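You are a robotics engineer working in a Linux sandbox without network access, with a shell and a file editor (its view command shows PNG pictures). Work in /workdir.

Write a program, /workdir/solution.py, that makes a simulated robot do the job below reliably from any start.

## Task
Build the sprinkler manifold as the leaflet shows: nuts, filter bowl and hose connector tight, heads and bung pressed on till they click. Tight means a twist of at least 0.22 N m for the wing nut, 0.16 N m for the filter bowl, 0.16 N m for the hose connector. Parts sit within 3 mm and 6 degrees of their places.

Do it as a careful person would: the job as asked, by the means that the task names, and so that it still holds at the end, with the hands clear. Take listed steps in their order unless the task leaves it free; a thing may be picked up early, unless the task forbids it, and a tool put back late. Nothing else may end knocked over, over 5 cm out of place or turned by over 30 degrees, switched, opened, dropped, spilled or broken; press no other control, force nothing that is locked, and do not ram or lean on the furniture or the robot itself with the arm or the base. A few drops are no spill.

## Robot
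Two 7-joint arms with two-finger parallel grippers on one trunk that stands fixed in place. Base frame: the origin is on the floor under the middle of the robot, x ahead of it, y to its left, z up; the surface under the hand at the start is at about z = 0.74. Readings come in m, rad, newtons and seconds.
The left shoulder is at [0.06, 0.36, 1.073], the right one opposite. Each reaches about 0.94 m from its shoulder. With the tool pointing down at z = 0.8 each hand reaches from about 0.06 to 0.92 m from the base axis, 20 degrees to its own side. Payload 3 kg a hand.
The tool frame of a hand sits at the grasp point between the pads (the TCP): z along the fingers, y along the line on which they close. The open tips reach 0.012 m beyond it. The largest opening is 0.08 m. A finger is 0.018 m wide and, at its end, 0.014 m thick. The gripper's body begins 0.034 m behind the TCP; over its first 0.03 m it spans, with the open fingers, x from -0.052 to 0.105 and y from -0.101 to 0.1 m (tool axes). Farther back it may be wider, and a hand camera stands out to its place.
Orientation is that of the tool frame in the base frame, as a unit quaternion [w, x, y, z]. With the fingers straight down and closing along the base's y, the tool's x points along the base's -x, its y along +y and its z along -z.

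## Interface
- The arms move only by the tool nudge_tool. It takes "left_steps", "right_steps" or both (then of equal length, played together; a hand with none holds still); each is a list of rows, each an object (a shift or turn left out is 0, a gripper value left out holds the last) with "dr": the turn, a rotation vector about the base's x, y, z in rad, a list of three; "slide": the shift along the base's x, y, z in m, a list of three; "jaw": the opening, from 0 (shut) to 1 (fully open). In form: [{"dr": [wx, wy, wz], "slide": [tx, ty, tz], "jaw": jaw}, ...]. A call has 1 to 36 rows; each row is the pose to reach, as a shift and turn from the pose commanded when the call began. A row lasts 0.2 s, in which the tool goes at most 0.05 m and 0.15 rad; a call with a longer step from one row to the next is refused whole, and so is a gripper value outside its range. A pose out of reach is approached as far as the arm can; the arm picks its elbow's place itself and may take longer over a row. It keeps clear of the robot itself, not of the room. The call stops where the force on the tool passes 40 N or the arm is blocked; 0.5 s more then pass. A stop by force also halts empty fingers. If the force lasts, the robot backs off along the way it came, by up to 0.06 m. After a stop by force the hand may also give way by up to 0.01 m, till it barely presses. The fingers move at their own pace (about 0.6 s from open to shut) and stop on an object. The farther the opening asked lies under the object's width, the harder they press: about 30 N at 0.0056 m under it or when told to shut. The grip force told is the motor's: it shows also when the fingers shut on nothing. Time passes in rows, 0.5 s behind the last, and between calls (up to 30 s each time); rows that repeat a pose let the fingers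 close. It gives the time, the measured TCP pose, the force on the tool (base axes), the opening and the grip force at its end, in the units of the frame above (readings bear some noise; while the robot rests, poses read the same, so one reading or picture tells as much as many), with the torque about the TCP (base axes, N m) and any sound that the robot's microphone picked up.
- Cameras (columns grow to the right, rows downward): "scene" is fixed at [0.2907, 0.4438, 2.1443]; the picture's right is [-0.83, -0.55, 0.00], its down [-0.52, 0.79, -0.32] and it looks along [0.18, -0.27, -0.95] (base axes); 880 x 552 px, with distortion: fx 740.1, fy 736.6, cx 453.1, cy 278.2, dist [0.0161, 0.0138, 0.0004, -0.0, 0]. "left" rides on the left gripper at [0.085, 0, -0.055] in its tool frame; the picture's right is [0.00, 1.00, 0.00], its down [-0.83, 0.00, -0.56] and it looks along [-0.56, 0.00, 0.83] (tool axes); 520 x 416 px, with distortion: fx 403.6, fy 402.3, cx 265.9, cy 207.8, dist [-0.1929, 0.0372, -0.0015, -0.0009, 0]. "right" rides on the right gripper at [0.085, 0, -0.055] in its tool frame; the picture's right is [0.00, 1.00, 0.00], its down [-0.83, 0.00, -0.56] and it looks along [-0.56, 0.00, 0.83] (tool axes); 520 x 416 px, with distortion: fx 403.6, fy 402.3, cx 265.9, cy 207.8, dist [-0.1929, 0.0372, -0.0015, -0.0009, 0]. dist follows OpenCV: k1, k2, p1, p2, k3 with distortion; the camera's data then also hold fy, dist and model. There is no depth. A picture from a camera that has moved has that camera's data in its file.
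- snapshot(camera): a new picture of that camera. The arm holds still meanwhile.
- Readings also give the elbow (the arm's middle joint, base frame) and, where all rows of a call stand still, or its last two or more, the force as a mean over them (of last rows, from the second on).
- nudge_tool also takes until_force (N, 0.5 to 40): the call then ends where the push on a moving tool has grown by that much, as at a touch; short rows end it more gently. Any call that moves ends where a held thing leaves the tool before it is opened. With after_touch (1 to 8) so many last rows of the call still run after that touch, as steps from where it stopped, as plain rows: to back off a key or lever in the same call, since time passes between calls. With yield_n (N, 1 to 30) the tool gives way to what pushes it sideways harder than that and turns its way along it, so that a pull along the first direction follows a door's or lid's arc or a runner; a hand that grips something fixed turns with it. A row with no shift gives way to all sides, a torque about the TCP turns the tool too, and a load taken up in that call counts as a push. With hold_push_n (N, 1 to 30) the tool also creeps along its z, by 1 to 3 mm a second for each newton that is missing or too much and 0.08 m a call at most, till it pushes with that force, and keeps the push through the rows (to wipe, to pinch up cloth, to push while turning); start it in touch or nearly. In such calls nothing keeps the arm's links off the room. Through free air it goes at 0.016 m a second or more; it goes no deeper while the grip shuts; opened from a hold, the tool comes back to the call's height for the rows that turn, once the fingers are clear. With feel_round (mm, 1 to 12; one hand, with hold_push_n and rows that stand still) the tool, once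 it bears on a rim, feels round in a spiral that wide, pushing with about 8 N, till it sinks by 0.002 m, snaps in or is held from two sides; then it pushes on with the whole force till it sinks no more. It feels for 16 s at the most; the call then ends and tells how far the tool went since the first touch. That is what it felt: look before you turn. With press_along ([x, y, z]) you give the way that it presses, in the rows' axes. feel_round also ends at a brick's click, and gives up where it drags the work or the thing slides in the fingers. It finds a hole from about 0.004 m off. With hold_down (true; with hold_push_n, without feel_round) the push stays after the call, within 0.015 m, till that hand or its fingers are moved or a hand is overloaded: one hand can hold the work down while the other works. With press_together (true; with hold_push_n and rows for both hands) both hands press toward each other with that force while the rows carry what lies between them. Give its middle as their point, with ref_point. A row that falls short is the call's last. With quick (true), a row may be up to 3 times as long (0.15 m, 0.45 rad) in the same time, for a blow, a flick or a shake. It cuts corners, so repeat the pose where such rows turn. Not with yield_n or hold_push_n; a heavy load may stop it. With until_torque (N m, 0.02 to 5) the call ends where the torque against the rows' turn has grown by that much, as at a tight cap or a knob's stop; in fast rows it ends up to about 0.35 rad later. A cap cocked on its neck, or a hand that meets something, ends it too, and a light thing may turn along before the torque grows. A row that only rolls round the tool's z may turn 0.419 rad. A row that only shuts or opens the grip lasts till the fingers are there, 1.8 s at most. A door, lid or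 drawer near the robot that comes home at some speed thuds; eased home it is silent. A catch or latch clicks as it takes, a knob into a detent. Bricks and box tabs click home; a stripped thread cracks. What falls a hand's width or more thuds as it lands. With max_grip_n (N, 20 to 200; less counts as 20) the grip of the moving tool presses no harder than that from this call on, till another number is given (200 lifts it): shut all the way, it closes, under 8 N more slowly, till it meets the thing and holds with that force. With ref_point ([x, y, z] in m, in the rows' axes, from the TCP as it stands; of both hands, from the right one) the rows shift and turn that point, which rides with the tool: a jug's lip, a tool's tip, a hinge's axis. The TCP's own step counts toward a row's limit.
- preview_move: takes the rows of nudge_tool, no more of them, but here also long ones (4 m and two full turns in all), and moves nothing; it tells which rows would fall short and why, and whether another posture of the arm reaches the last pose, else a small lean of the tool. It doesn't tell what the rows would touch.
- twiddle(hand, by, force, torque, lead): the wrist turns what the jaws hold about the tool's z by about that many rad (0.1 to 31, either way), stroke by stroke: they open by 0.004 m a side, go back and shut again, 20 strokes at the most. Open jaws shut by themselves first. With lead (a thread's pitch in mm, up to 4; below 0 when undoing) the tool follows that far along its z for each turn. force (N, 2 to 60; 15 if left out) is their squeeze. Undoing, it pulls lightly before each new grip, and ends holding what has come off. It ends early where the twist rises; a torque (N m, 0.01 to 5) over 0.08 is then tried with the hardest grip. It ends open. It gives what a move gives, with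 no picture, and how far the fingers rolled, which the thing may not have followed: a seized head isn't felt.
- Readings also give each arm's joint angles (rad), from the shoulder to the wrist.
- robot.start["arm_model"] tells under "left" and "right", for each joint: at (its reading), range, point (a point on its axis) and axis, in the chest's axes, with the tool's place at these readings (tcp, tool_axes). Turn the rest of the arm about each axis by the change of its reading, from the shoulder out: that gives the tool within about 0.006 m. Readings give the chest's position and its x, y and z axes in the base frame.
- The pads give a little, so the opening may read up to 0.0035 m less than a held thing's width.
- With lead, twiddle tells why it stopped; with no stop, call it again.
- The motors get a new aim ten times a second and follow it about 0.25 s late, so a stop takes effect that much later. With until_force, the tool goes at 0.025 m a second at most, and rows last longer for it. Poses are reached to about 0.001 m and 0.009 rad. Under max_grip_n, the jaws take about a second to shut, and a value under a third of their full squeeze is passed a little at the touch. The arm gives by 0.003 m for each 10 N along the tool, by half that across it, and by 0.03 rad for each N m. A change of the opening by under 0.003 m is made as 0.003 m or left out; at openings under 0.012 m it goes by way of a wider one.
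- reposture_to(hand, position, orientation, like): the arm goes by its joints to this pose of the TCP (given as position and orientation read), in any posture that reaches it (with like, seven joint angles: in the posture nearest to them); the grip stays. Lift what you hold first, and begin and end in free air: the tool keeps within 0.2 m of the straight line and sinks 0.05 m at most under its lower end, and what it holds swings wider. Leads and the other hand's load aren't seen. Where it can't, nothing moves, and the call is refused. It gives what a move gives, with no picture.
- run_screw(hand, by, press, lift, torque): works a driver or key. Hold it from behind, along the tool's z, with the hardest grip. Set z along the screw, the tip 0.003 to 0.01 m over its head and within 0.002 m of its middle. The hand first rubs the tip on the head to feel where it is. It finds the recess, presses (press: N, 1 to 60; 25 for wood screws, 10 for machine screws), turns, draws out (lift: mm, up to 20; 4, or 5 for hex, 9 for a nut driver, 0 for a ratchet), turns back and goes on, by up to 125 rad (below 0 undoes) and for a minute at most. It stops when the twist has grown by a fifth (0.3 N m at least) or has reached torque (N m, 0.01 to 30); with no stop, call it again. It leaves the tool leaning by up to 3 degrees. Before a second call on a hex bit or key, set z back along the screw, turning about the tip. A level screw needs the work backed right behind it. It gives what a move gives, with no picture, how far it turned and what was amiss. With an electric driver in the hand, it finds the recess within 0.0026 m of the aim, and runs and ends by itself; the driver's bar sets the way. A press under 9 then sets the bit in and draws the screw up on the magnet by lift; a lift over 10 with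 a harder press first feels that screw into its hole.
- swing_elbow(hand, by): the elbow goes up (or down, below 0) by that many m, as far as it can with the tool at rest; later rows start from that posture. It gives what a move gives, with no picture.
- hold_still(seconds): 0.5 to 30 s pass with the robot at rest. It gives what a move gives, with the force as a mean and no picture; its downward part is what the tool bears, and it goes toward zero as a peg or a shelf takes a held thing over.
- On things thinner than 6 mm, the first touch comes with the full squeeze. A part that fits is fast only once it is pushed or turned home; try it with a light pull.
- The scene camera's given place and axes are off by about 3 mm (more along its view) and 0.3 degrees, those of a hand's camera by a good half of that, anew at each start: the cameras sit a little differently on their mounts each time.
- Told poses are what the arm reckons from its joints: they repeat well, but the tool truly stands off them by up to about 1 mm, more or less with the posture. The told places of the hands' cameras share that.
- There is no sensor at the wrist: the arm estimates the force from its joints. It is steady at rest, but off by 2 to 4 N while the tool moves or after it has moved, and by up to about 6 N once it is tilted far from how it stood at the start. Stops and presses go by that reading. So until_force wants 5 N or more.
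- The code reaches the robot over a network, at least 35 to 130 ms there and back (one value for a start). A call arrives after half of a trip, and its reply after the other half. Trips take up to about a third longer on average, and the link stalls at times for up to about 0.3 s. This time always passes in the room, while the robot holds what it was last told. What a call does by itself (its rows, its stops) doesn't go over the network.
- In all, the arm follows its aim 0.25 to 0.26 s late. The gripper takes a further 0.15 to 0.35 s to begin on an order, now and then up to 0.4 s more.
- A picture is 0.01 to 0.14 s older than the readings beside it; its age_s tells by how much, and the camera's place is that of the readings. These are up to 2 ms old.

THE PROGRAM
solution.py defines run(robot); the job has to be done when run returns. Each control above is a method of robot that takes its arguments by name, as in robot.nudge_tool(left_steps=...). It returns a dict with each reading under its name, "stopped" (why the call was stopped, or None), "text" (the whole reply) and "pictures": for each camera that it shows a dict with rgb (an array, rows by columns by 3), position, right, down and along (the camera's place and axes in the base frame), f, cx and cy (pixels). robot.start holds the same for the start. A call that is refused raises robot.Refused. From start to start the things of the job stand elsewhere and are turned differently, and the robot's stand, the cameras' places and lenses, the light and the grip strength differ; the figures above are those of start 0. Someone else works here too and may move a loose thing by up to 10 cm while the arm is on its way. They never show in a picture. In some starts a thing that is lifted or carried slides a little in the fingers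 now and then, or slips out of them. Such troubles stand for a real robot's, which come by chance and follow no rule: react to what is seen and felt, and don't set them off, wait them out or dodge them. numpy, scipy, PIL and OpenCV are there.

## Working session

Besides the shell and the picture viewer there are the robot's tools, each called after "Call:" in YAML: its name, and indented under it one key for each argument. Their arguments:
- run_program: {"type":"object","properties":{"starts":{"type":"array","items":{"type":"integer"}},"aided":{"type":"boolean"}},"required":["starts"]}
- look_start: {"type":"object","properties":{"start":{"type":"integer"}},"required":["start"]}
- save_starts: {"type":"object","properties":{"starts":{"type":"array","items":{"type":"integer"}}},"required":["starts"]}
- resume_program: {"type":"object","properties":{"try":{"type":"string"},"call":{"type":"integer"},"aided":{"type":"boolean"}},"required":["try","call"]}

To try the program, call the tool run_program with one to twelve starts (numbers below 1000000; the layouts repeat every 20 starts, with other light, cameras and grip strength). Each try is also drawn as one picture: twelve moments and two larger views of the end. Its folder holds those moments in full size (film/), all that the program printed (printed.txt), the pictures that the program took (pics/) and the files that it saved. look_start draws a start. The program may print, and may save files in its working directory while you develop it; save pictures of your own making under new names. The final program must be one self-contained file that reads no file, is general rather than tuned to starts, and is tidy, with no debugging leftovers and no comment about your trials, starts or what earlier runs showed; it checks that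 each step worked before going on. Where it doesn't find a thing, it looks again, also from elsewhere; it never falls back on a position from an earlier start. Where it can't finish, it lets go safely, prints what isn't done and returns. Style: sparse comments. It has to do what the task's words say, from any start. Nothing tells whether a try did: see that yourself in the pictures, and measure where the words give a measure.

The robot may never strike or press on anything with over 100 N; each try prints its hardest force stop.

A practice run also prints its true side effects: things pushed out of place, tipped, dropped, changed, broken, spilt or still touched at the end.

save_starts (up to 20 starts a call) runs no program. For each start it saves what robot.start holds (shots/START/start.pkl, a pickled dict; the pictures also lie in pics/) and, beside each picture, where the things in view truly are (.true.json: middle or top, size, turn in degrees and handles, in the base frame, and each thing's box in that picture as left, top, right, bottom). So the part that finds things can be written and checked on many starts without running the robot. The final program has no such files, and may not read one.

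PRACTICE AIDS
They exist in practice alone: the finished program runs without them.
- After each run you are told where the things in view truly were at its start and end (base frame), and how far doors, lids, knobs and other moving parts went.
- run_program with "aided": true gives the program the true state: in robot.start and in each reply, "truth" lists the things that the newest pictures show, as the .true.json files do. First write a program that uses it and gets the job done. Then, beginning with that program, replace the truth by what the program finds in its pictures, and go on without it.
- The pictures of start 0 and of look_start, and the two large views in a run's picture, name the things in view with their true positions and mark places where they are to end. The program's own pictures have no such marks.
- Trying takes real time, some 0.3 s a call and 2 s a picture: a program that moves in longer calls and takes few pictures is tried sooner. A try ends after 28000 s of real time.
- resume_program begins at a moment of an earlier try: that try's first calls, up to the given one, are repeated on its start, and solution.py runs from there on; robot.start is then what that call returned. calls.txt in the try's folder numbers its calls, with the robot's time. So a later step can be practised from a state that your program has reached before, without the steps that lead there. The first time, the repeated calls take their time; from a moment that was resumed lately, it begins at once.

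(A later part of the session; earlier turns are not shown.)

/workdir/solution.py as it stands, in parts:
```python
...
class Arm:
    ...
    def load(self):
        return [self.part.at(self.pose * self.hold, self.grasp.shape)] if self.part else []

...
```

Call:
run_program:
  starts: [184,185,186,187,188,189,190,193,197,198,200,202]

```text
start 184: the program ran to its end; ended at 1745 s after 762 calls; force stops 0; side effects: none; picture: runs/059_start184/film.png
truly, at the start (base frame, m): manifold pipe middle [0.648, 0.117, 0.775], turned -89.0 degrees; rubber grommet middle [0.655, -0.217, 0.763], turned -25.0 degrees; long riser middle [0.834, -0.175, 0.818], turned -89.0 degrees; rubber grommet middle [0.683, -0.321, 0.763], turned 79.0 degrees; short riser middle [0.784, -0.086, 0.792], turned -91.0 degrees; rubber grommet middle [0.725, -0.108, 0.763], turned 90.0 degrees; medium riser middle [0.833, -0.115, 0.808], turned -89.0 degrees; filter screen middle [0.606, 0.402, 0.779], turned -73.0 degrees; wing nut middle [0.616, 0.352, 0.759], turned -15.0 degrees; wing nut middle [0.802, 0.52, 0.759], turned -68.0 degrees; red sprinkler head middle [0.629, -0.134, 0.765], turned 135.0 degrees; green sprinkler head middle [0.736, -0.219, 0.765], turned -169.0 degrees; blue sprinkler head middle [0.856, -0.293, 0.765], turned 59.0 degrees; filter bowl middle [0.9, 0.511, 0.773], turned -34.0 degrees; hose connector middle [0.66, 0.48, 0.768], turned -2.0 degrees; flushing bung middle [0.711, 0.475, 0.765], turned -91.0 degrees
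truly, at the end (base frame, m): manifold pipe middle [0.784, 0.118, 0.8], turned -89.0 degrees; rubber grommet middle [0.798, 0.029, 0.821], turned -22.0 degrees; long riser middle [0.796, 0.14, 0.874], turned -14.0 degrees; rubber grommet middle [0.797, 0.14, 0.821], turned 54.0 degrees; short riser middle [0.797, 0.084, 0.854], turned -45.0 degrees; rubber grommet middle [0.797, 0.084, 0.821], turned 68.0 degrees; medium riser middle [0.798, 0.029, 0.864], turned -119.0 degrees; wing nut middle [0.759, 0.165, 0.792], turned -98.0 degrees; wing nut middle [0.76, 0.073, 0.792], turned 67.0 degrees; red sprinkler head middle [0.796, 0.14, 0.938], turned 166.0 degrees; green sprinkler head middle [0.797, 0.084, 0.898], turned 115.0 degrees; blue sprinkler head middle [0.798, 0.029, 0.918], turned 13.0 degrees; filter bowl middle [0.795, 0.2, 0.845], turned -41.0 degrees; hose connector middle [0.794, 0.258, 0.833], turned 60.0 degrees; flushing bung middle [0.798, -0.02, 0.822], turned 44.0 degrees

start 185: the program ran to its end; ended at 2253 s after 978 calls; force stops 1, the hardest at 48 N; side effects: none; picture: runs/059_start185/film.png
truly, at the start (base frame, m): manifold pipe middle [0.536, 0.035, 0.775], turned 84.0 degrees; rubber grommet middle [0.596, -0.31, 0.763], turned -24.0 degrees; long riser middle [0.721, -0.312, 0.818], turned -93.0 degrees; rubber grommet middle [0.51, -0.359, 0.763], turned -87.0 degrees; short riser middle [0.649, -0.418, 0.792], turned 97.0 degrees; rubber grommet middle [0.597, -0.432, 0.763], turned 159.0 degrees; medium riser middle [0.724, -0.252, 0.808], turned -93.0 degrees; filter screen middle [0.548, 0.338, 0.779], turned 158.0 degrees; wing nut middle [0.587, 0.407, 0.759], turned 42.0 degrees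; wing nut middle [0.555, 0.276, 0.759], turned 166.0 degrees; red sprinkler head middle [0.712, -0.552, 0.752], turned -11.0 degrees; green sprinkler head middle [0.562, -0.195, 0.765], turned -68.0 degrees; blue sprinkler head middle [0.523, -0.416, 0.765], turned -38.0 degrees; filter bowl middle [0.716, 0.224, 0.773], turned -13.0 degrees; hose connector middle [0.65, 0.368, 0.768], turned -1.0 degrees; flushing bung middle [0.731, 0.393, 0.765], turned 72.0 degrees
truly, at the end (base frame, m): manifold pipe middle [0.691, -0.016, 0.8], turned -94.0 degrees; rubber grommet middle [0.702, -0.051, 0.821], turned 7.0 degrees; long riser middle [0.705, 0.004, 0.874], turned -64.0 degrees; rubber grommet middle [0.705, 0.004, 0.821], turned -143.0 degrees; short riser middle [0.701, -0.05, 0.854], turned 131.0 degrees; rubber grommet middle [0.698, -0.105, 0.821], turned 69.0 degrees; medium riser middle [0.698, -0.106, 0.864], turned -118.0 degrees; wing nut middle [0.665, -0.059, 0.792], turned -117.0 degrees; wing nut middle [0.67, 0.032, 0.792], turned 72.0 degrees; red sprinkler head middle [0.705, 0.004, 0.938], turned 102.0 degrees; green sprinkler head middle [0.701, -0.05, 0.898], turned -51.0 degrees; blue sprinkler head middle [0.698, -0.106, 0.918], turned -34.0 degrees; filter bowl middle [0.708, 0.064, 0.845], turned 159.0 degrees; hose connector middle [0.712, 0.122, 0.833], turned 16.0 degrees
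Trouble: the left wing nut slipped out of the hand
Trouble: the right wing nut slipped out of the hand
Trouble: the bung slipped out of the hand
Trouble: the medium riser's grommet slipped out of the hand
Trouble: the blue head slipped out of the hand
Trouble: the red head slipped out of the hand

start 186: the program ran to its end; ended at 1640 s after 731 calls; force stops 0; side effects: none; picture: runs/059_start186/film.png
truly, at the start (base frame, m): manifold pipe middle [0.606, 0.056, 0.775], turned -93.0 degrees; rubber grommet middle [0.605, -0.2, 0.763], turned 77.0 degrees; long riser middle [0.772, -0.248, 0.818], turned -93.0 degrees; rubber grommet middle [0.605, -0.371, 0.763], turned -35.0 degrees; short riser middle [0.817, -0.334, 0.792], turned -98.0 degrees; rubber grommet middle [0.554, -0.213, 0.763], turned -7.0 degrees; medium riser middle [0.775, -0.188, 0.808], turned -93.0 degrees; filter screen middle [0.663, 0.277, 0.779], turned 159.0 degrees; wing nut middle [0.831, 0.427, 0.759], turned -176.0 degrees; wing nut middle [0.793, 0.315, 0.759], turned -114.0 degrees; red sprinkler head middle [0.659, -0.137, 0.765], turned 95.0 degrees; green sprinkler head middle [0.72, -0.368, 0.765], turned -83.0 degrees; blue sprinkler head middle [0.618, -0.274, 0.765], turned -99.0 degrees; filter bowl middle [0.673, 0.445, 0.773], turned -37.0 degrees; hose connector middle [0.608, 0.426, 0.768], turned -109.0 degrees; flushing bung middle [0.631, 0.323, 0.765], turned 85.0 degrees
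truly, at the end (base frame, m): manifold pipe middle [0.741, 0.048, 0.8], turned -93.0 degrees; rubber grommet middle [0.752, 0.013, 0.821], turned 82.0 degrees; long riser middle [0.755, 0.069, 0.874], turned -16.0 degrees; rubber grommet middle [0.756, 0.069, 0.821], turned -142.0 degrees; short riser middle [0.752, 0.013, 0.854], turned -69.0 degrees; rubber grommet middle [0.749, -0.042, 0.821], turned -10.0 degrees; medium riser middle [0.749, -0.042, 0.864], turned -107.0 degrees; wing nut middle [0.72, 0.097, 0.792], turned -115.0 degrees; wing nut middle [0.715, 0.005, 0.792], turned -110.0 degrees; red sprinkler head middle [0.755, 0.069, 0.938], turned 79.0 degrees; green sprinkler head middle [0.752, 0.013, 0.898], turned -52.0 degrees; blue sprinkler head middle [0.749, -0.042, 0.918], turned -84.0 degrees; filter bowl middle [0.758, 0.128, 0.845], turned 1.0 degrees; hose connector middle [0.762, 0.186, 0.833], turned 45.0 degrees; flushing bung middle [0.746, -0.092, 0.822], turned -138.0 degrees
Trouble: the right wing nut is not where it was

start 187: the program ran to its end; ended at 1733 s after 759 calls; force stops 0; side effects: none; picture: runs/059_start187/film.png
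truly, at the start (base frame, m): manifold pipe middle [0.59, 0.054, 0.775], turned -90.0 degrees; rubber grommet middle [0.709, -0.24, 0.763], turned 21.0 degrees; long riser middle [0.773, -0.24, 0.818], turned -90.0 degrees; rubber grommet middle [0.573, -0.25, 0.763], turned -135.0 degrees; short riser middle [0.557, -0.374, 0.792], turned -105.0 degrees; rubber grommet middle [0.636, -0.355, 0.763], turned -48.0 degrees; medium riser middle [0.773, -0.18, 0.808], turned -90.0 degrees; filter screen middle [0.744, 0.349, 0.779], turned 171.0 degrees; wing nut middle [0.574, 0.453, 0.759], turned -30.0 degrees; wing nut middle [0.57, 0.402, 0.759], turned -84.0 degrees; red sprinkler head middle [0.543, -0.141, 0.765], turned 83.0 degrees; green sprinkler head middle [0.709, -0.353, 0.765], turned 138.0 degrees; blue sprinkler head middle [0.642, -0.142, 0.765], turned -90.0 degrees; filter bowl middle [0.663, 0.395, 0.773], turned 2.0 degrees; hose connector middle [0.775, 0.422, 0.768], turned 0.0 degrees; flushing bung middle [0.575, 0.252, 0.765], turned 49.0 degrees
truly, at the end (base frame, m): manifold pipe middle [0.725, 0.054, 0.8], turned -90.0 degrees; rubber grommet middle [0.738, 0.02, 0.821], turned 9.0 degrees; long riser middle [0.737, 0.076, 0.874], turned -14.0 degrees; rubber grommet middle [0.738, -0.035, 0.821], turned -136.0 degrees; short riser middle [0.738, 0.02, 0.854], turned -75.0 degrees; rubber grommet middle [0.738, 0.075, 0.821], turned -142.0 degrees; medium riser middle [0.738, -0.035, 0.864], turned -105.0 degrees; wing nut middle [0.7, 0.101, 0.792], turned 58.0 degrees; wing nut middle [0.701, 0.009, 0.792], turned 63.0 degrees; red sprinkler head middle [0.737, 0.076, 0.938], turned 98.0 degrees; green sprinkler head middle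 [0.738, 0.02, 0.898], turned 168.0 degrees; blue sprinkler head middle [0.738, -0.035, 0.918], turned -91.0 degrees; filter bowl middle [0.737, 0.135, 0.845], turned -81.0 degrees; hose connector middle [0.736, 0.193, 0.833], turned -161.0 degrees; flushing bung middle [0.738, -0.085, 0.822], turned 80.0 degrees

start 188: the program ran to its end; ended at 1736 s after 769 calls; force stops 0; side effects: none; picture: runs/059_start188/film.png
truly, at the start (base frame, m): manifold pipe middle [0.546, 0.039, 0.775], turned -94.0 degrees; rubber grommet middle [0.532, -0.165, 0.763], turned -89.0 degrees; long riser middle [0.707, -0.267, 0.818], turned -94.0 degrees; rubber grommet middle [0.618, -0.414, 0.763], turned 152.0 degrees; short riser middle [0.475, -0.318, 0.792], turned 6.0 degrees; rubber grommet middle [0.632, -0.258, 0.763], turned -103.0 degrees; medium riser middle [0.712, -0.207, 0.808], turned -94.0 degrees; filter screen middle [0.534, 0.31, 0.779], turned -54.0 degrees; wing nut middle [0.721, 0.37, 0.759], turned -43.0 degrees; wing nut middle [0.735, 0.303, 0.759], turned -95.0 degrees; red sprinkler head middle [0.494, -0.21, 0.765], turned 27.0 degrees; green sprinkler head middle [0.669, -0.412, 0.765], turned 50.0 degrees; blue sprinkler head middle [0.501, -0.398, 0.765], turned -109.0 degrees; filter bowl middle [0.795, 0.396, 0.773], turned 95.0 degrees; hose connector middle [0.627, 0.436, 0.768], turned -149.0 degrees; flushing bung middle [0.547, 0.413, 0.765], turned 148.0 degrees
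truly, at the end (base frame, m): manifold pipe middle [0.679, 0.028, 0.8], turned -94.0 degrees; rubber grommet middle [0.689, -0.006, 0.821], turned -88.0 degrees; long riser middle [0.693, 0.049, 0.874], turned -77.0 degrees; rubber grommet middle [0.693, 0.049, 0.821], turned -143.0 degrees; short riser middle [0.689, -0.006, 0.854], turned 36.0 degrees; rubber grommet middle [0.686, -0.061, 0.821], turned -68.0 degrees; medium riser middle [0.686, -0.061, 0.864], turned -106.0 degrees; wing nut middle [0.659, 0.078, 0.792], turned -117.0 degrees; wing nut middle [0.653, -0.014, 0.792], turned -121.0 degrees; red sprinkler head middle [0.693, 0.049, 0.938], turned 57.0 degrees; green sprinkler head middle [0.689, -0.006, 0.898], turned 77.0 degrees; blue sprinkler head middle [0.687, -0.061, 0.918], turned -78.0 degrees; filter bowl middle [0.697, 0.108, 0.845], turned 11.0 degrees; hose connector middle [0.702, 0.166, 0.833], turned 68.0 degrees; flushing bung middle [0.682, -0.111, 0.822], turned -152.0 degrees
Trouble: the fingers did not find the right wing nut's wings
Trouble: the filter bowl is not where it was

start 189: the program ran to its end; ended at 1973 s after 861 calls; force stops 0; side effects: none; picture: runs/059_start189/film.png
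truly, at the start (base frame, m): manifold pipe middle [0.627, -0.019, 0.775], turned -88.0 degrees; rubber grommet middle [0.597, -0.453, 0.763], turned 142.0 degrees; long riser middle [0.819, -0.307, 0.818], turned -88.0 degrees; rubber grommet middle [0.612, -0.224, 0.763], turned -17.0 degrees; short riser middle [0.737, -0.415, 0.792], turned -128.0 degrees; rubber grommet middle [0.776, -0.476, 0.753], turned -32.0 degrees; medium riser middle [0.817, -0.247, 0.808], turned -88.0 degrees; filter screen middle [0.569, 0.274, 0.779], turned 141.0 degrees; wing nut middle [0.717, 0.259, 0.759], turned 5.0 degrees; wing nut middle [0.768, 0.252, 0.759], turned -23.0 degrees; red sprinkler head middle [0.86, -0.505, 0.753], turned 75.0 degrees; green sprinkler head middle [0.634, -0.387, 0.765], turned 17.0 degrees; blue sprinkler head middle [0.728, -0.238, 0.765], turned -21.0 degrees; filter bowl middle [0.608, 0.203, 0.773], turned 27.0 degrees; hose connector middle [0.747, 0.389, 0.768], turned 118.0 degrees; flushing bung middle [0.607, 0.354, 0.765], turned 153.0 degrees
truly, at the end (base frame, m): manifold pipe middle [0.761, -0.015, 0.8], turned -88.0 degrees; rubber grommet middle [0.777, -0.104, 0.821], turned -157.0 degrees; long riser middle [0.773, 0.006, 0.874], turned -57.0 degrees; rubber grommet middle [0.775, -0.049, 0.821], turned 5.0 degrees; short riser middle [0.774, -0.049, 0.854], turned -100.0 degrees; rubber grommet middle [0.773, 0.006, 0.821], turned 178.0 degrees; medium riser middle [0.776, -0.104, 0.864], turned -120.0 degrees; wing nut middle [0.736, 0.031, 0.792], turned 79.0 degrees; wing nut middle [0.739, -0.061, 0.792], turned 63.0 degrees; red sprinkler head middle [0.774, 0.006, 0.938], turned 97.0 degrees; green sprinkler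 head middle [0.775, -0.049, 0.898], turned 45.0 degrees; blue sprinkler head middle [0.776, -0.104, 0.918], turned -22.0 degrees; filter bowl middle [0.77, 0.066, 0.845], turned 45.0 degrees; hose connector middle [0.768, 0.124, 0.833], turned -91.0 degrees; flushing bung middle [0.778, -0.154, 0.822], turned -132.0 degrees
Trouble: the right wing nut slipped out of the hand
Trouble: the long riser's grommet does not sit right in the hand
Trouble: the red head slipped out of the hand

start 190: the program ran to its end; ended at 1817 s after 779 calls; force stops 0; side effects: none; picture: runs/059_start190/film.png
truly, at the start (base frame, m): manifold pipe middle [0.536, 0.023, 0.775], turned -96.0 degrees; rubber grommet middle [0.611, -0.268, 0.763], turned 105.0 degrees; long riser middle [0.689, -0.288, 0.818], turned -96.0 degrees; rubber grommet middle [0.623, -0.324, 0.763], turned -95.0 degrees; short riser middle [0.585, -0.196, 0.792], turned 116.0 degrees; rubber grommet middle [0.565, -0.343, 0.763], turned 114.0 degrees; medium riser middle [0.695, -0.228, 0.808], turned -96.0 degrees; filter screen middle [0.614, 0.364, 0.779], turned -102.0 degrees; wing nut middle [0.735, 0.391, 0.759], turned 41.0 degrees; wing nut middle [0.539, 0.392, 0.759], turned -176.0 degrees; red sprinkler head middle [0.484, -0.392, 0.765], turned -106.0 degrees; green sprinkler head middle [0.483, -0.319, 0.765], turned -142.0 degrees; blue sprinkler head middle [0.684, -0.431, 0.765], turned -46.0 degrees; filter bowl middle [0.71, 0.246, 0.773], turned 28.0 degrees; hose connector middle [0.611, 0.272, 0.768], turned 121.0 degrees; flushing bung middle [0.725, 0.334, 0.765], turned -95.0 degrees
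truly, at the end (base frame, m): manifold pipe middle [0.67, 0.009, 0.8], turned -95.0 degrees; rubber grommet middle [0.68, -0.026, 0.821], turned 144.0 degrees; long riser middle [0.685, 0.029, 0.874], turned -67.0 degrees; rubber grommet middle [0.674, -0.08, 0.821], turned -52.0 degrees; short riser middle [0.679, -0.026, 0.854], turned 135.0 degrees; rubber grommet middle [0.685, 0.029, 0.821], turned 52.0 degrees; medium riser middle [0.674, -0.08, 0.864], turned -109.0 degrees; wing nut middle [0.642, -0.033, 0.792], turned 48.0 degrees; wing nut middle [0.65, 0.058, 0.792], turned -113.0 degrees; red sprinkler head middle [0.685, 0.029, 0.938], turned -76.0 degrees; green sprinkler head middle [0.679, -0.026, 0.898], turned -142.0 degrees; blue sprinkler head middle [0.674, -0.08, 0.918], turned -16.0 degrees; filter bowl middle [0.69, 0.089, 0.845], turned 30.0 degrees; hose connector middle [0.696, 0.146, 0.833], turned -149.0 degrees; flushing bung middle [0.669, -0.13, 0.822], turned -141.0 degrees
Trouble: the grip missed the right wing nut

start 193: the program ran to its end; ended at 1785 s after 785 calls; force stops 0; side effects: none; picture: runs/059_start193/film.png
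truly, at the start (base frame, m): manifold pipe middle [0.616, 0.134, 0.775], turned -87.0 degrees; rubber grommet middle [0.672, -0.364, 0.763], turned -151.0 degrees; long riser middle [0.807, -0.196, 0.818], turned -85.0 degrees; rubber grommet middle [0.699, -0.227, 0.763], turned 72.0 degrees; short riser middle [0.793, -0.099, 0.792], turned -79.0 degrees; rubber grommet middle [0.703, -0.292, 0.763], turned 2.0 degrees; medium riser middle [0.801, -0.136, 0.808], turned -85.0 degrees; filter screen middle [0.625, 0.477, 0.779], turned 155.0 degrees; wing nut middle [0.755, 0.292, 0.759], turned -172.0 degrees; wing nut middle [0.578, 0.454, 0.759], turned -5.0 degrees; red sprinkler head middle [0.654, -0.103, 0.765], turned -178.0 degrees; green sprinkler head middle [0.624, -0.274, 0.765], turned -167.0 degrees; blue sprinkler head middle [0.728, -0.123, 0.765], turned -67.0 degrees; filter bowl middle [0.705, 0.386, 0.773], turned -5.0 degrees; hose connector middle [0.68, 0.319, 0.768], turned 5.0 degrees; flushing bung middle [0.745, 0.464, 0.765], turned 100.0 degrees
truly, at the end (base frame, m): manifold pipe middle [0.731, 0.091, 0.8], turned -84.0 degrees; rubber grommet middle [0.742, 0.114, 0.821], turned 128.0 degrees; long riser middle [0.741, 0.114, 0.874], turned -72.0 degrees; rubber grommet middle [0.753, 0.005, 0.821], turned 109.0 degrees; short riser middle [0.747, 0.059, 0.854], turned 24.0 degrees; rubber grommet middle [0.747, 0.059, 0.821], turned -83.0 degrees; medium riser middle [0.753, 0.005, 0.864], turned -102.0 degrees; wing nut middle [0.703, 0.136, 0.792], turned -101.0 degrees; wing nut middle [0.711, 0.045, 0.792], turned -111.0 degrees; red sprinkler head middle [0.741, 0.114, 0.938], turned -163.0 degrees; green sprinkler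 head middle [0.747, 0.059, 0.898], turned 57.0 degrees; blue sprinkler head middle [0.753, 0.005, 0.918], turned -68.0 degrees; filter bowl middle [0.735, 0.173, 0.845], turned 2.0 degrees; hose connector middle [0.729, 0.231, 0.833], turned 95.0 degrees; flushing bung middle [0.757, -0.046, 0.822], turned -44.0 degrees
Trouble: the bung is not where it was

start 197: the program ran to its end; ended at 1931 s after 888 calls; force stops 0; side effects: none; picture: runs/059_start197/film.png
truly, at the start (base frame, m): manifold pipe middle [0.671, -0.071, 0.775], turned -95.0 degrees; rubber grommet middle [0.7, -0.281, 0.763], turned -119.0 degrees; long riser middle [0.825, -0.381, 0.818], turned -95.0 degrees; rubber grommet middle [0.753, -0.356, 0.763], turned 178.0 degrees; short riser middle [0.864, -0.497, 0.792], turned -27.0 degrees; rubber grommet middle [0.647, -0.356, 0.763], turned -116.0 degrees; medium riser middle [0.831, -0.321, 0.808], turned -95.0 degrees; filter screen middle [0.811, 0.12, 0.779], turned 47.0 degrees; wing nut middle [0.717, 0.141, 0.759], turned -65.0 degrees; wing nut middle [0.67, 0.157, 0.759], turned 123.0 degrees; red sprinkler head middle [0.623, -0.517, 0.765], turned 22.0 degrees; green sprinkler head middle [0.763, -0.516, 0.765], turned 148.0 degrees; blue sprinkler head middle [0.695, -0.388, 0.765], turned 74.0 degrees; filter bowl middle [0.847, 0.32, 0.773], turned 7.0 degrees; hose connector middle [0.782, 0.334, 0.768], turned -45.0 degrees; flushing bung middle [0.664, 0.247, 0.765], turned 78.0 degrees
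truly, at the end (base frame, m): manifold pipe middle [0.805, -0.084, 0.8], turned -95.0 degrees; rubber grommet middle [0.82, -0.064, 0.821], turned 136.0 degrees; long riser middle [0.82, -0.064, 0.874], turned -81.0 degrees; rubber grommet middle [0.815, -0.118, 0.821], turned -154.0 degrees; short riser middle [0.814, -0.118, 0.854], turned 0.0 degrees; rubber grommet middle [0.81, -0.174, 0.821], turned -67.0 degrees; medium riser middle [0.81, -0.174, 0.864], turned -124.0 degrees; wing nut middle [0.778, -0.127, 0.792], turned 67.0 degrees; wing nut middle [0.786, -0.035, 0.792], turned -119.0 degrees; red sprinkler head middle [0.82, -0.064, 0.938], turned -143.0 degrees; green sprinkler head middle [0.814, -0.118, 0.898], turned 179.0 degrees; blue sprinkler head middle [0.81, -0.174, 0.918], turned 90.0 degrees; filter bowl middle [0.825, -0.004, 0.845], turned -52.0 degrees; hose connector middle [0.83, 0.054, 0.833], turned 46.0 degrees; flushing bung middle [0.805, -0.223, 0.822], turned 108.0 degrees
Trouble: the filter bowl is not where it was

start 198: the program ran to its end; ended at 1754 s after 782 calls; force stops 0; side effects: none; picture: runs/059_start198/film.png
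truly, at the start (base frame, m): manifold pipe middle [0.574, 0.127, 0.775], turned 96.0 degrees; rubber grommet middle [0.685, -0.122, 0.763], turned -17.0 degrees; long riser middle [0.767, -0.186, 0.818], turned -88.0 degrees; rubber grommet middle [0.618, -0.154, 0.763], turned -137.0 degrees; short riser middle [0.778, -0.285, 0.792], turned -100.0 degrees; rubber grommet middle [0.549, -0.194, 0.763], turned 171.0 degrees; medium riser middle [0.765, -0.126, 0.808], turned -88.0 degrees; filter screen middle [0.72, 0.423, 0.779], turned -114.0 degrees; wing nut middle [0.706, 0.337, 0.759], turned -98.0 degrees; wing nut middle [0.548, 0.352, 0.759], turned -178.0 degrees; red sprinkler head middle [0.803, -0.329, 0.765], turned 42.0 degrees; green sprinkler head middle [0.841, -0.263, 0.765], turned 85.0 degrees; blue sprinkler head middle [0.571, -0.335, 0.765], turned -93.0 degrees; filter bowl middle [0.582, 0.443, 0.773], turned 14.0 degrees; hose connector middle [0.716, 0.491, 0.768], turned -168.0 degrees; flushing bung middle [0.798, 0.507, 0.765], turned 62.0 degrees
truly, at the end (base frame, m): manifold pipe middle [0.709, 0.106, 0.8], turned -88.0 degrees; rubber grommet middle [0.721, 0.128, 0.821], turned -18.0 degrees; long riser middle [0.721, 0.127, 0.874], turned -118.0 degrees; rubber grommet middle [0.723, 0.072, 0.821], turned -123.0 degrees; short riser middle [0.723, 0.071, 0.854], turned -41.0 degrees; rubber grommet middle [0.725, 0.017, 0.821], turned 159.0 degrees; medium riser middle [0.725, 0.017, 0.864], turned -105.0 degrees; wing nut middle [0.687, 0.061, 0.792], turned -113.0 degrees; wing nut middle [0.684, 0.153, 0.792], turned -105.0 degrees; red sprinkler head middle [0.721, 0.127, 0.938], turned -3.0 degrees; green sprinkler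 head middle [0.723, 0.072, 0.898], turned 115.0 degrees; blue sprinkler head middle [0.725, 0.017, 0.918], turned -138.0 degrees; filter bowl middle [0.719, 0.187, 0.845], turned -14.0 degrees; hose connector middle [0.717, 0.245, 0.833], turned 104.0 degrees; flushing bung middle [0.727, -0.033, 0.822], turned 17.0 degrees

start 200: the program ran to its end; ended at 1752 s after 787 calls; force stops 0; side effects: none; picture: runs/059_start200/film.png
truly, at the start (base frame, m): manifold pipe middle [0.53, 0.013, 0.775], turned -96.0 degrees; rubber grommet middle [0.487, -0.171, 0.763], turned 161.0 degrees; long riser middle [0.679, -0.3, 0.818], turned -96.0 degrees; rubber grommet middle [0.53, -0.242, 0.763], turned -159.0 degrees; short riser middle [0.745, -0.403, 0.762], turned 50.0 degrees; rubber grommet middle [0.451, -0.335, 0.763], turned -150.0 degrees; medium riser middle [0.686, -0.24, 0.808], turned -96.0 degrees; filter screen middle [0.518, 0.237, 0.779], turned 4.0 degrees; wing nut middle [0.564, 0.304, 0.759], turned -125.0 degrees; wing nut middle [0.555, 0.368, 0.759], turned -53.0 degrees; red sprinkler head middle [0.598, -0.25, 0.765], turned -165.0 degrees; green sprinkler head middle [0.541, -0.177, 0.765], turned 154.0 degrees; blue sprinkler head middle [0.584, -0.091, 0.765], turned -14.0 degrees; filter bowl middle [0.687, 0.37, 0.773], turned -179.0 degrees; hose connector middle [0.754, 0.35, 0.768], turned 78.0 degrees; flushing bung middle [0.842, 0.352, 0.765], turned 54.0 degrees
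truly, at the end (base frame, m): manifold pipe middle [0.664, -0.002, 0.8], turned -97.0 degrees; rubber grommet middle [0.667, -0.092, 0.821], turned 143.0 degrees; long riser middle [0.679, 0.017, 0.874], turned -68.0 degrees; rubber grommet middle [0.673, -0.038, 0.821], turned -157.0 degrees; short riser middle [0.673, -0.038, 0.854], turned 45.0 degrees; rubber grommet middle [0.679, 0.017, 0.821], turned -45.0 degrees; medium riser middle [0.666, -0.092, 0.864], turned -110.0 degrees; wing nut middle [0.635, -0.044, 0.792], turned -128.0 degrees; wing nut middle [0.645, 0.047, 0.792], turned -116.0 degrees; red sprinkler head middle [0.68, 0.017, 0.938], turned -150.0 degrees; green sprinkler head middle [0.674, -0.038, 0.898], turned 152.0 degrees; blue sprinkler head middle [0.666, -0.092, 0.918], turned -29.0 degrees; filter bowl middle [0.686, 0.077, 0.845], turned 52.0 degrees; hose connector middle [0.692, 0.135, 0.833], turned 14.0 degrees; flushing bung middle [0.661, -0.142, 0.822], turned 9.0 degrees
Trouble: the right wing nut slipped out of the hand

start 202: the program ran to its end; ended at 1769 s after 770 calls; force stops 0; side effects: none; picture: runs/059_start202/film.png
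truly, at the start (base frame, m): manifold pipe middle [0.477, 0.055, 0.775], turned 93.0 degrees; rubber grommet middle [0.561, -0.08, 0.763], turned 93.0 degrees; long riser middle [0.704, -0.174, 0.818], turned -85.0 degrees; rubber grommet middle [0.702, -0.297, 0.763], turned -38.0 degrees; short riser middle [0.653, -0.174, 0.792], turned 69.0 degrees; rubber grommet middle [0.504, -0.322, 0.763], turned -56.0 degrees; medium riser middle [0.699, -0.115, 0.808], turned -85.0 degrees; filter screen middle [0.443, 0.311, 0.779], turned 134.0 degrees; wing nut middle [0.55, 0.091, 0.759], turned -51.0 degrees; wing nut middle [0.551, 0.377, 0.759], turned -63.0 degrees; red sprinkler head middle [0.624, -0.315, 0.765], turned -86.0 degrees; green sprinkler head middle [0.55, -0.272, 0.765], turned 177.0 degrees; blue sprinkler head middle [0.604, -0.123, 0.765], turned -85.0 degrees; filter bowl middle [0.726, 0.503, 0.773], turned 41.0 degrees; hose connector middle [0.621, 0.368, 0.768], turned -128.0 degrees; flushing bung middle [0.535, 0.472, 0.765], turned 100.0 degrees
truly, at the end (base frame, m): manifold pipe middle [0.63, 0.114, 0.8], turned -85.0 degrees; rubber grommet middle [0.641, 0.136, 0.821], turned 89.0 degrees; long riser middle [0.641, 0.137, 0.874], turned -57.0 degrees; rubber grommet middle [0.646, 0.082, 0.821], turned -66.0 degrees; short riser middle [0.646, 0.081, 0.854], turned -98.0 degrees; rubber grommet middle [0.651, 0.027, 0.821], turned -114.0 degrees; medium riser middle [0.65, 0.027, 0.864], turned -105.0 degrees; wing nut middle [0.602, 0.159, 0.792], turned -104.0 degrees; wing nut middle [0.61, 0.067, 0.792], turned -116.0 degrees; red sprinkler head middle [0.642, 0.137, 0.938], turned -40.0 degrees; green sprinkler head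 middle [0.646, 0.081, 0.898], turned -93.0 degrees; blue sprinkler head middle [0.65, 0.026, 0.918], turned -55.0 degrees; filter bowl middle [0.635, 0.196, 0.845], turned -60.0 degrees; hose connector middle [0.63, 0.254, 0.833], turned 83.0 degrees; flushing bung middle [0.655, -0.023, 0.822], turned 55.0 degrees
Trouble: the grip missed the right wing nut
Trouble: the short riser's grommet is not where it was
```

```bash
cd /workdir && cmp solution.py runs/059_start185/solution.py && echo same && grep -l "Not done\|no click" runs/059_*/printed.txt; python3 - <<'EOF'
import cv2,numpy as np,glob,json
key=lambda f:int(f.split('/')[-1].split('_')[0])
ims=[]
def add(f,t):
    im=cv2.resize(cv2.imread(f)[::-1,::-1],None,fx=.55,fy=.55,interpolation=cv2.INTER_AREA); cv2.putText(im,t,(4,18),0,.6,(0,255,255),2); ims.append(im)
for d in sorted(glob.glob('runs/059_*')): add(max(glob.glob(d+'/pics/*.png'),key=key),d[-3:])
n=0
for f in sorted(glob.glob('runs/059_start185/pics/*.png'),key=key)[::-1]:
    c=json.load(open(f[:-3]+'json')); v=np.array([.695,-.155,.83])-c['position']; z=v@c['along']
    if z>0 and abs(v@c['right']/z)<.5 and -.42<v@c['down']/z<.25:
        add(f,'185:%d'%key(f)); n+=1
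        if n==3: break
cv2.imwrite('v/a.png',np.vstack([np.hstack(ims[i:i+5]) for i in range(0,15,5)]))
EOF
```

```text
same
```

View /workdir/v/a.png

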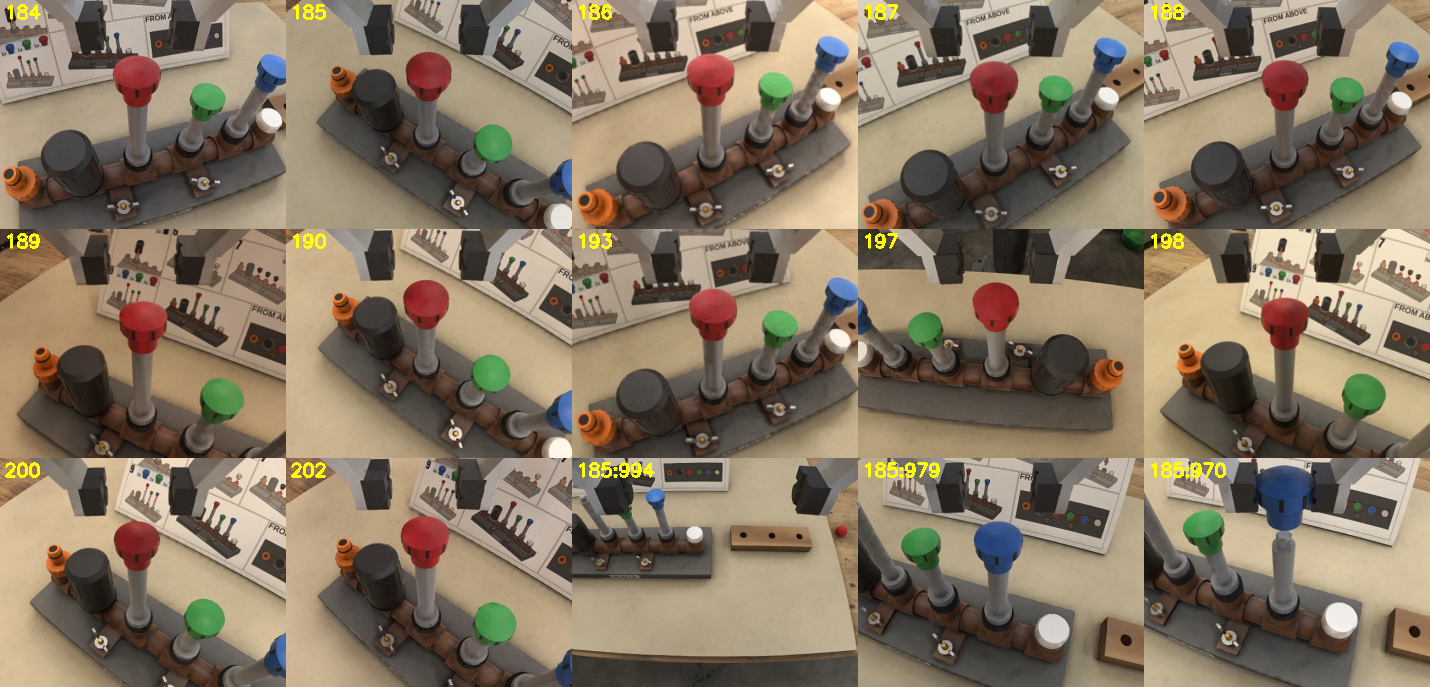

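```bash
cd /workdir && cmp solution.py old/final_059.py && echo identical && python3 -m py_compile solution.py && echo compiles && wc -l solution.py && grep -n -E "open\(|np\.load|imread|imwrite|pickle|truth" solution.py | head
```

```text
identical
compiles
2072 solution.py
```

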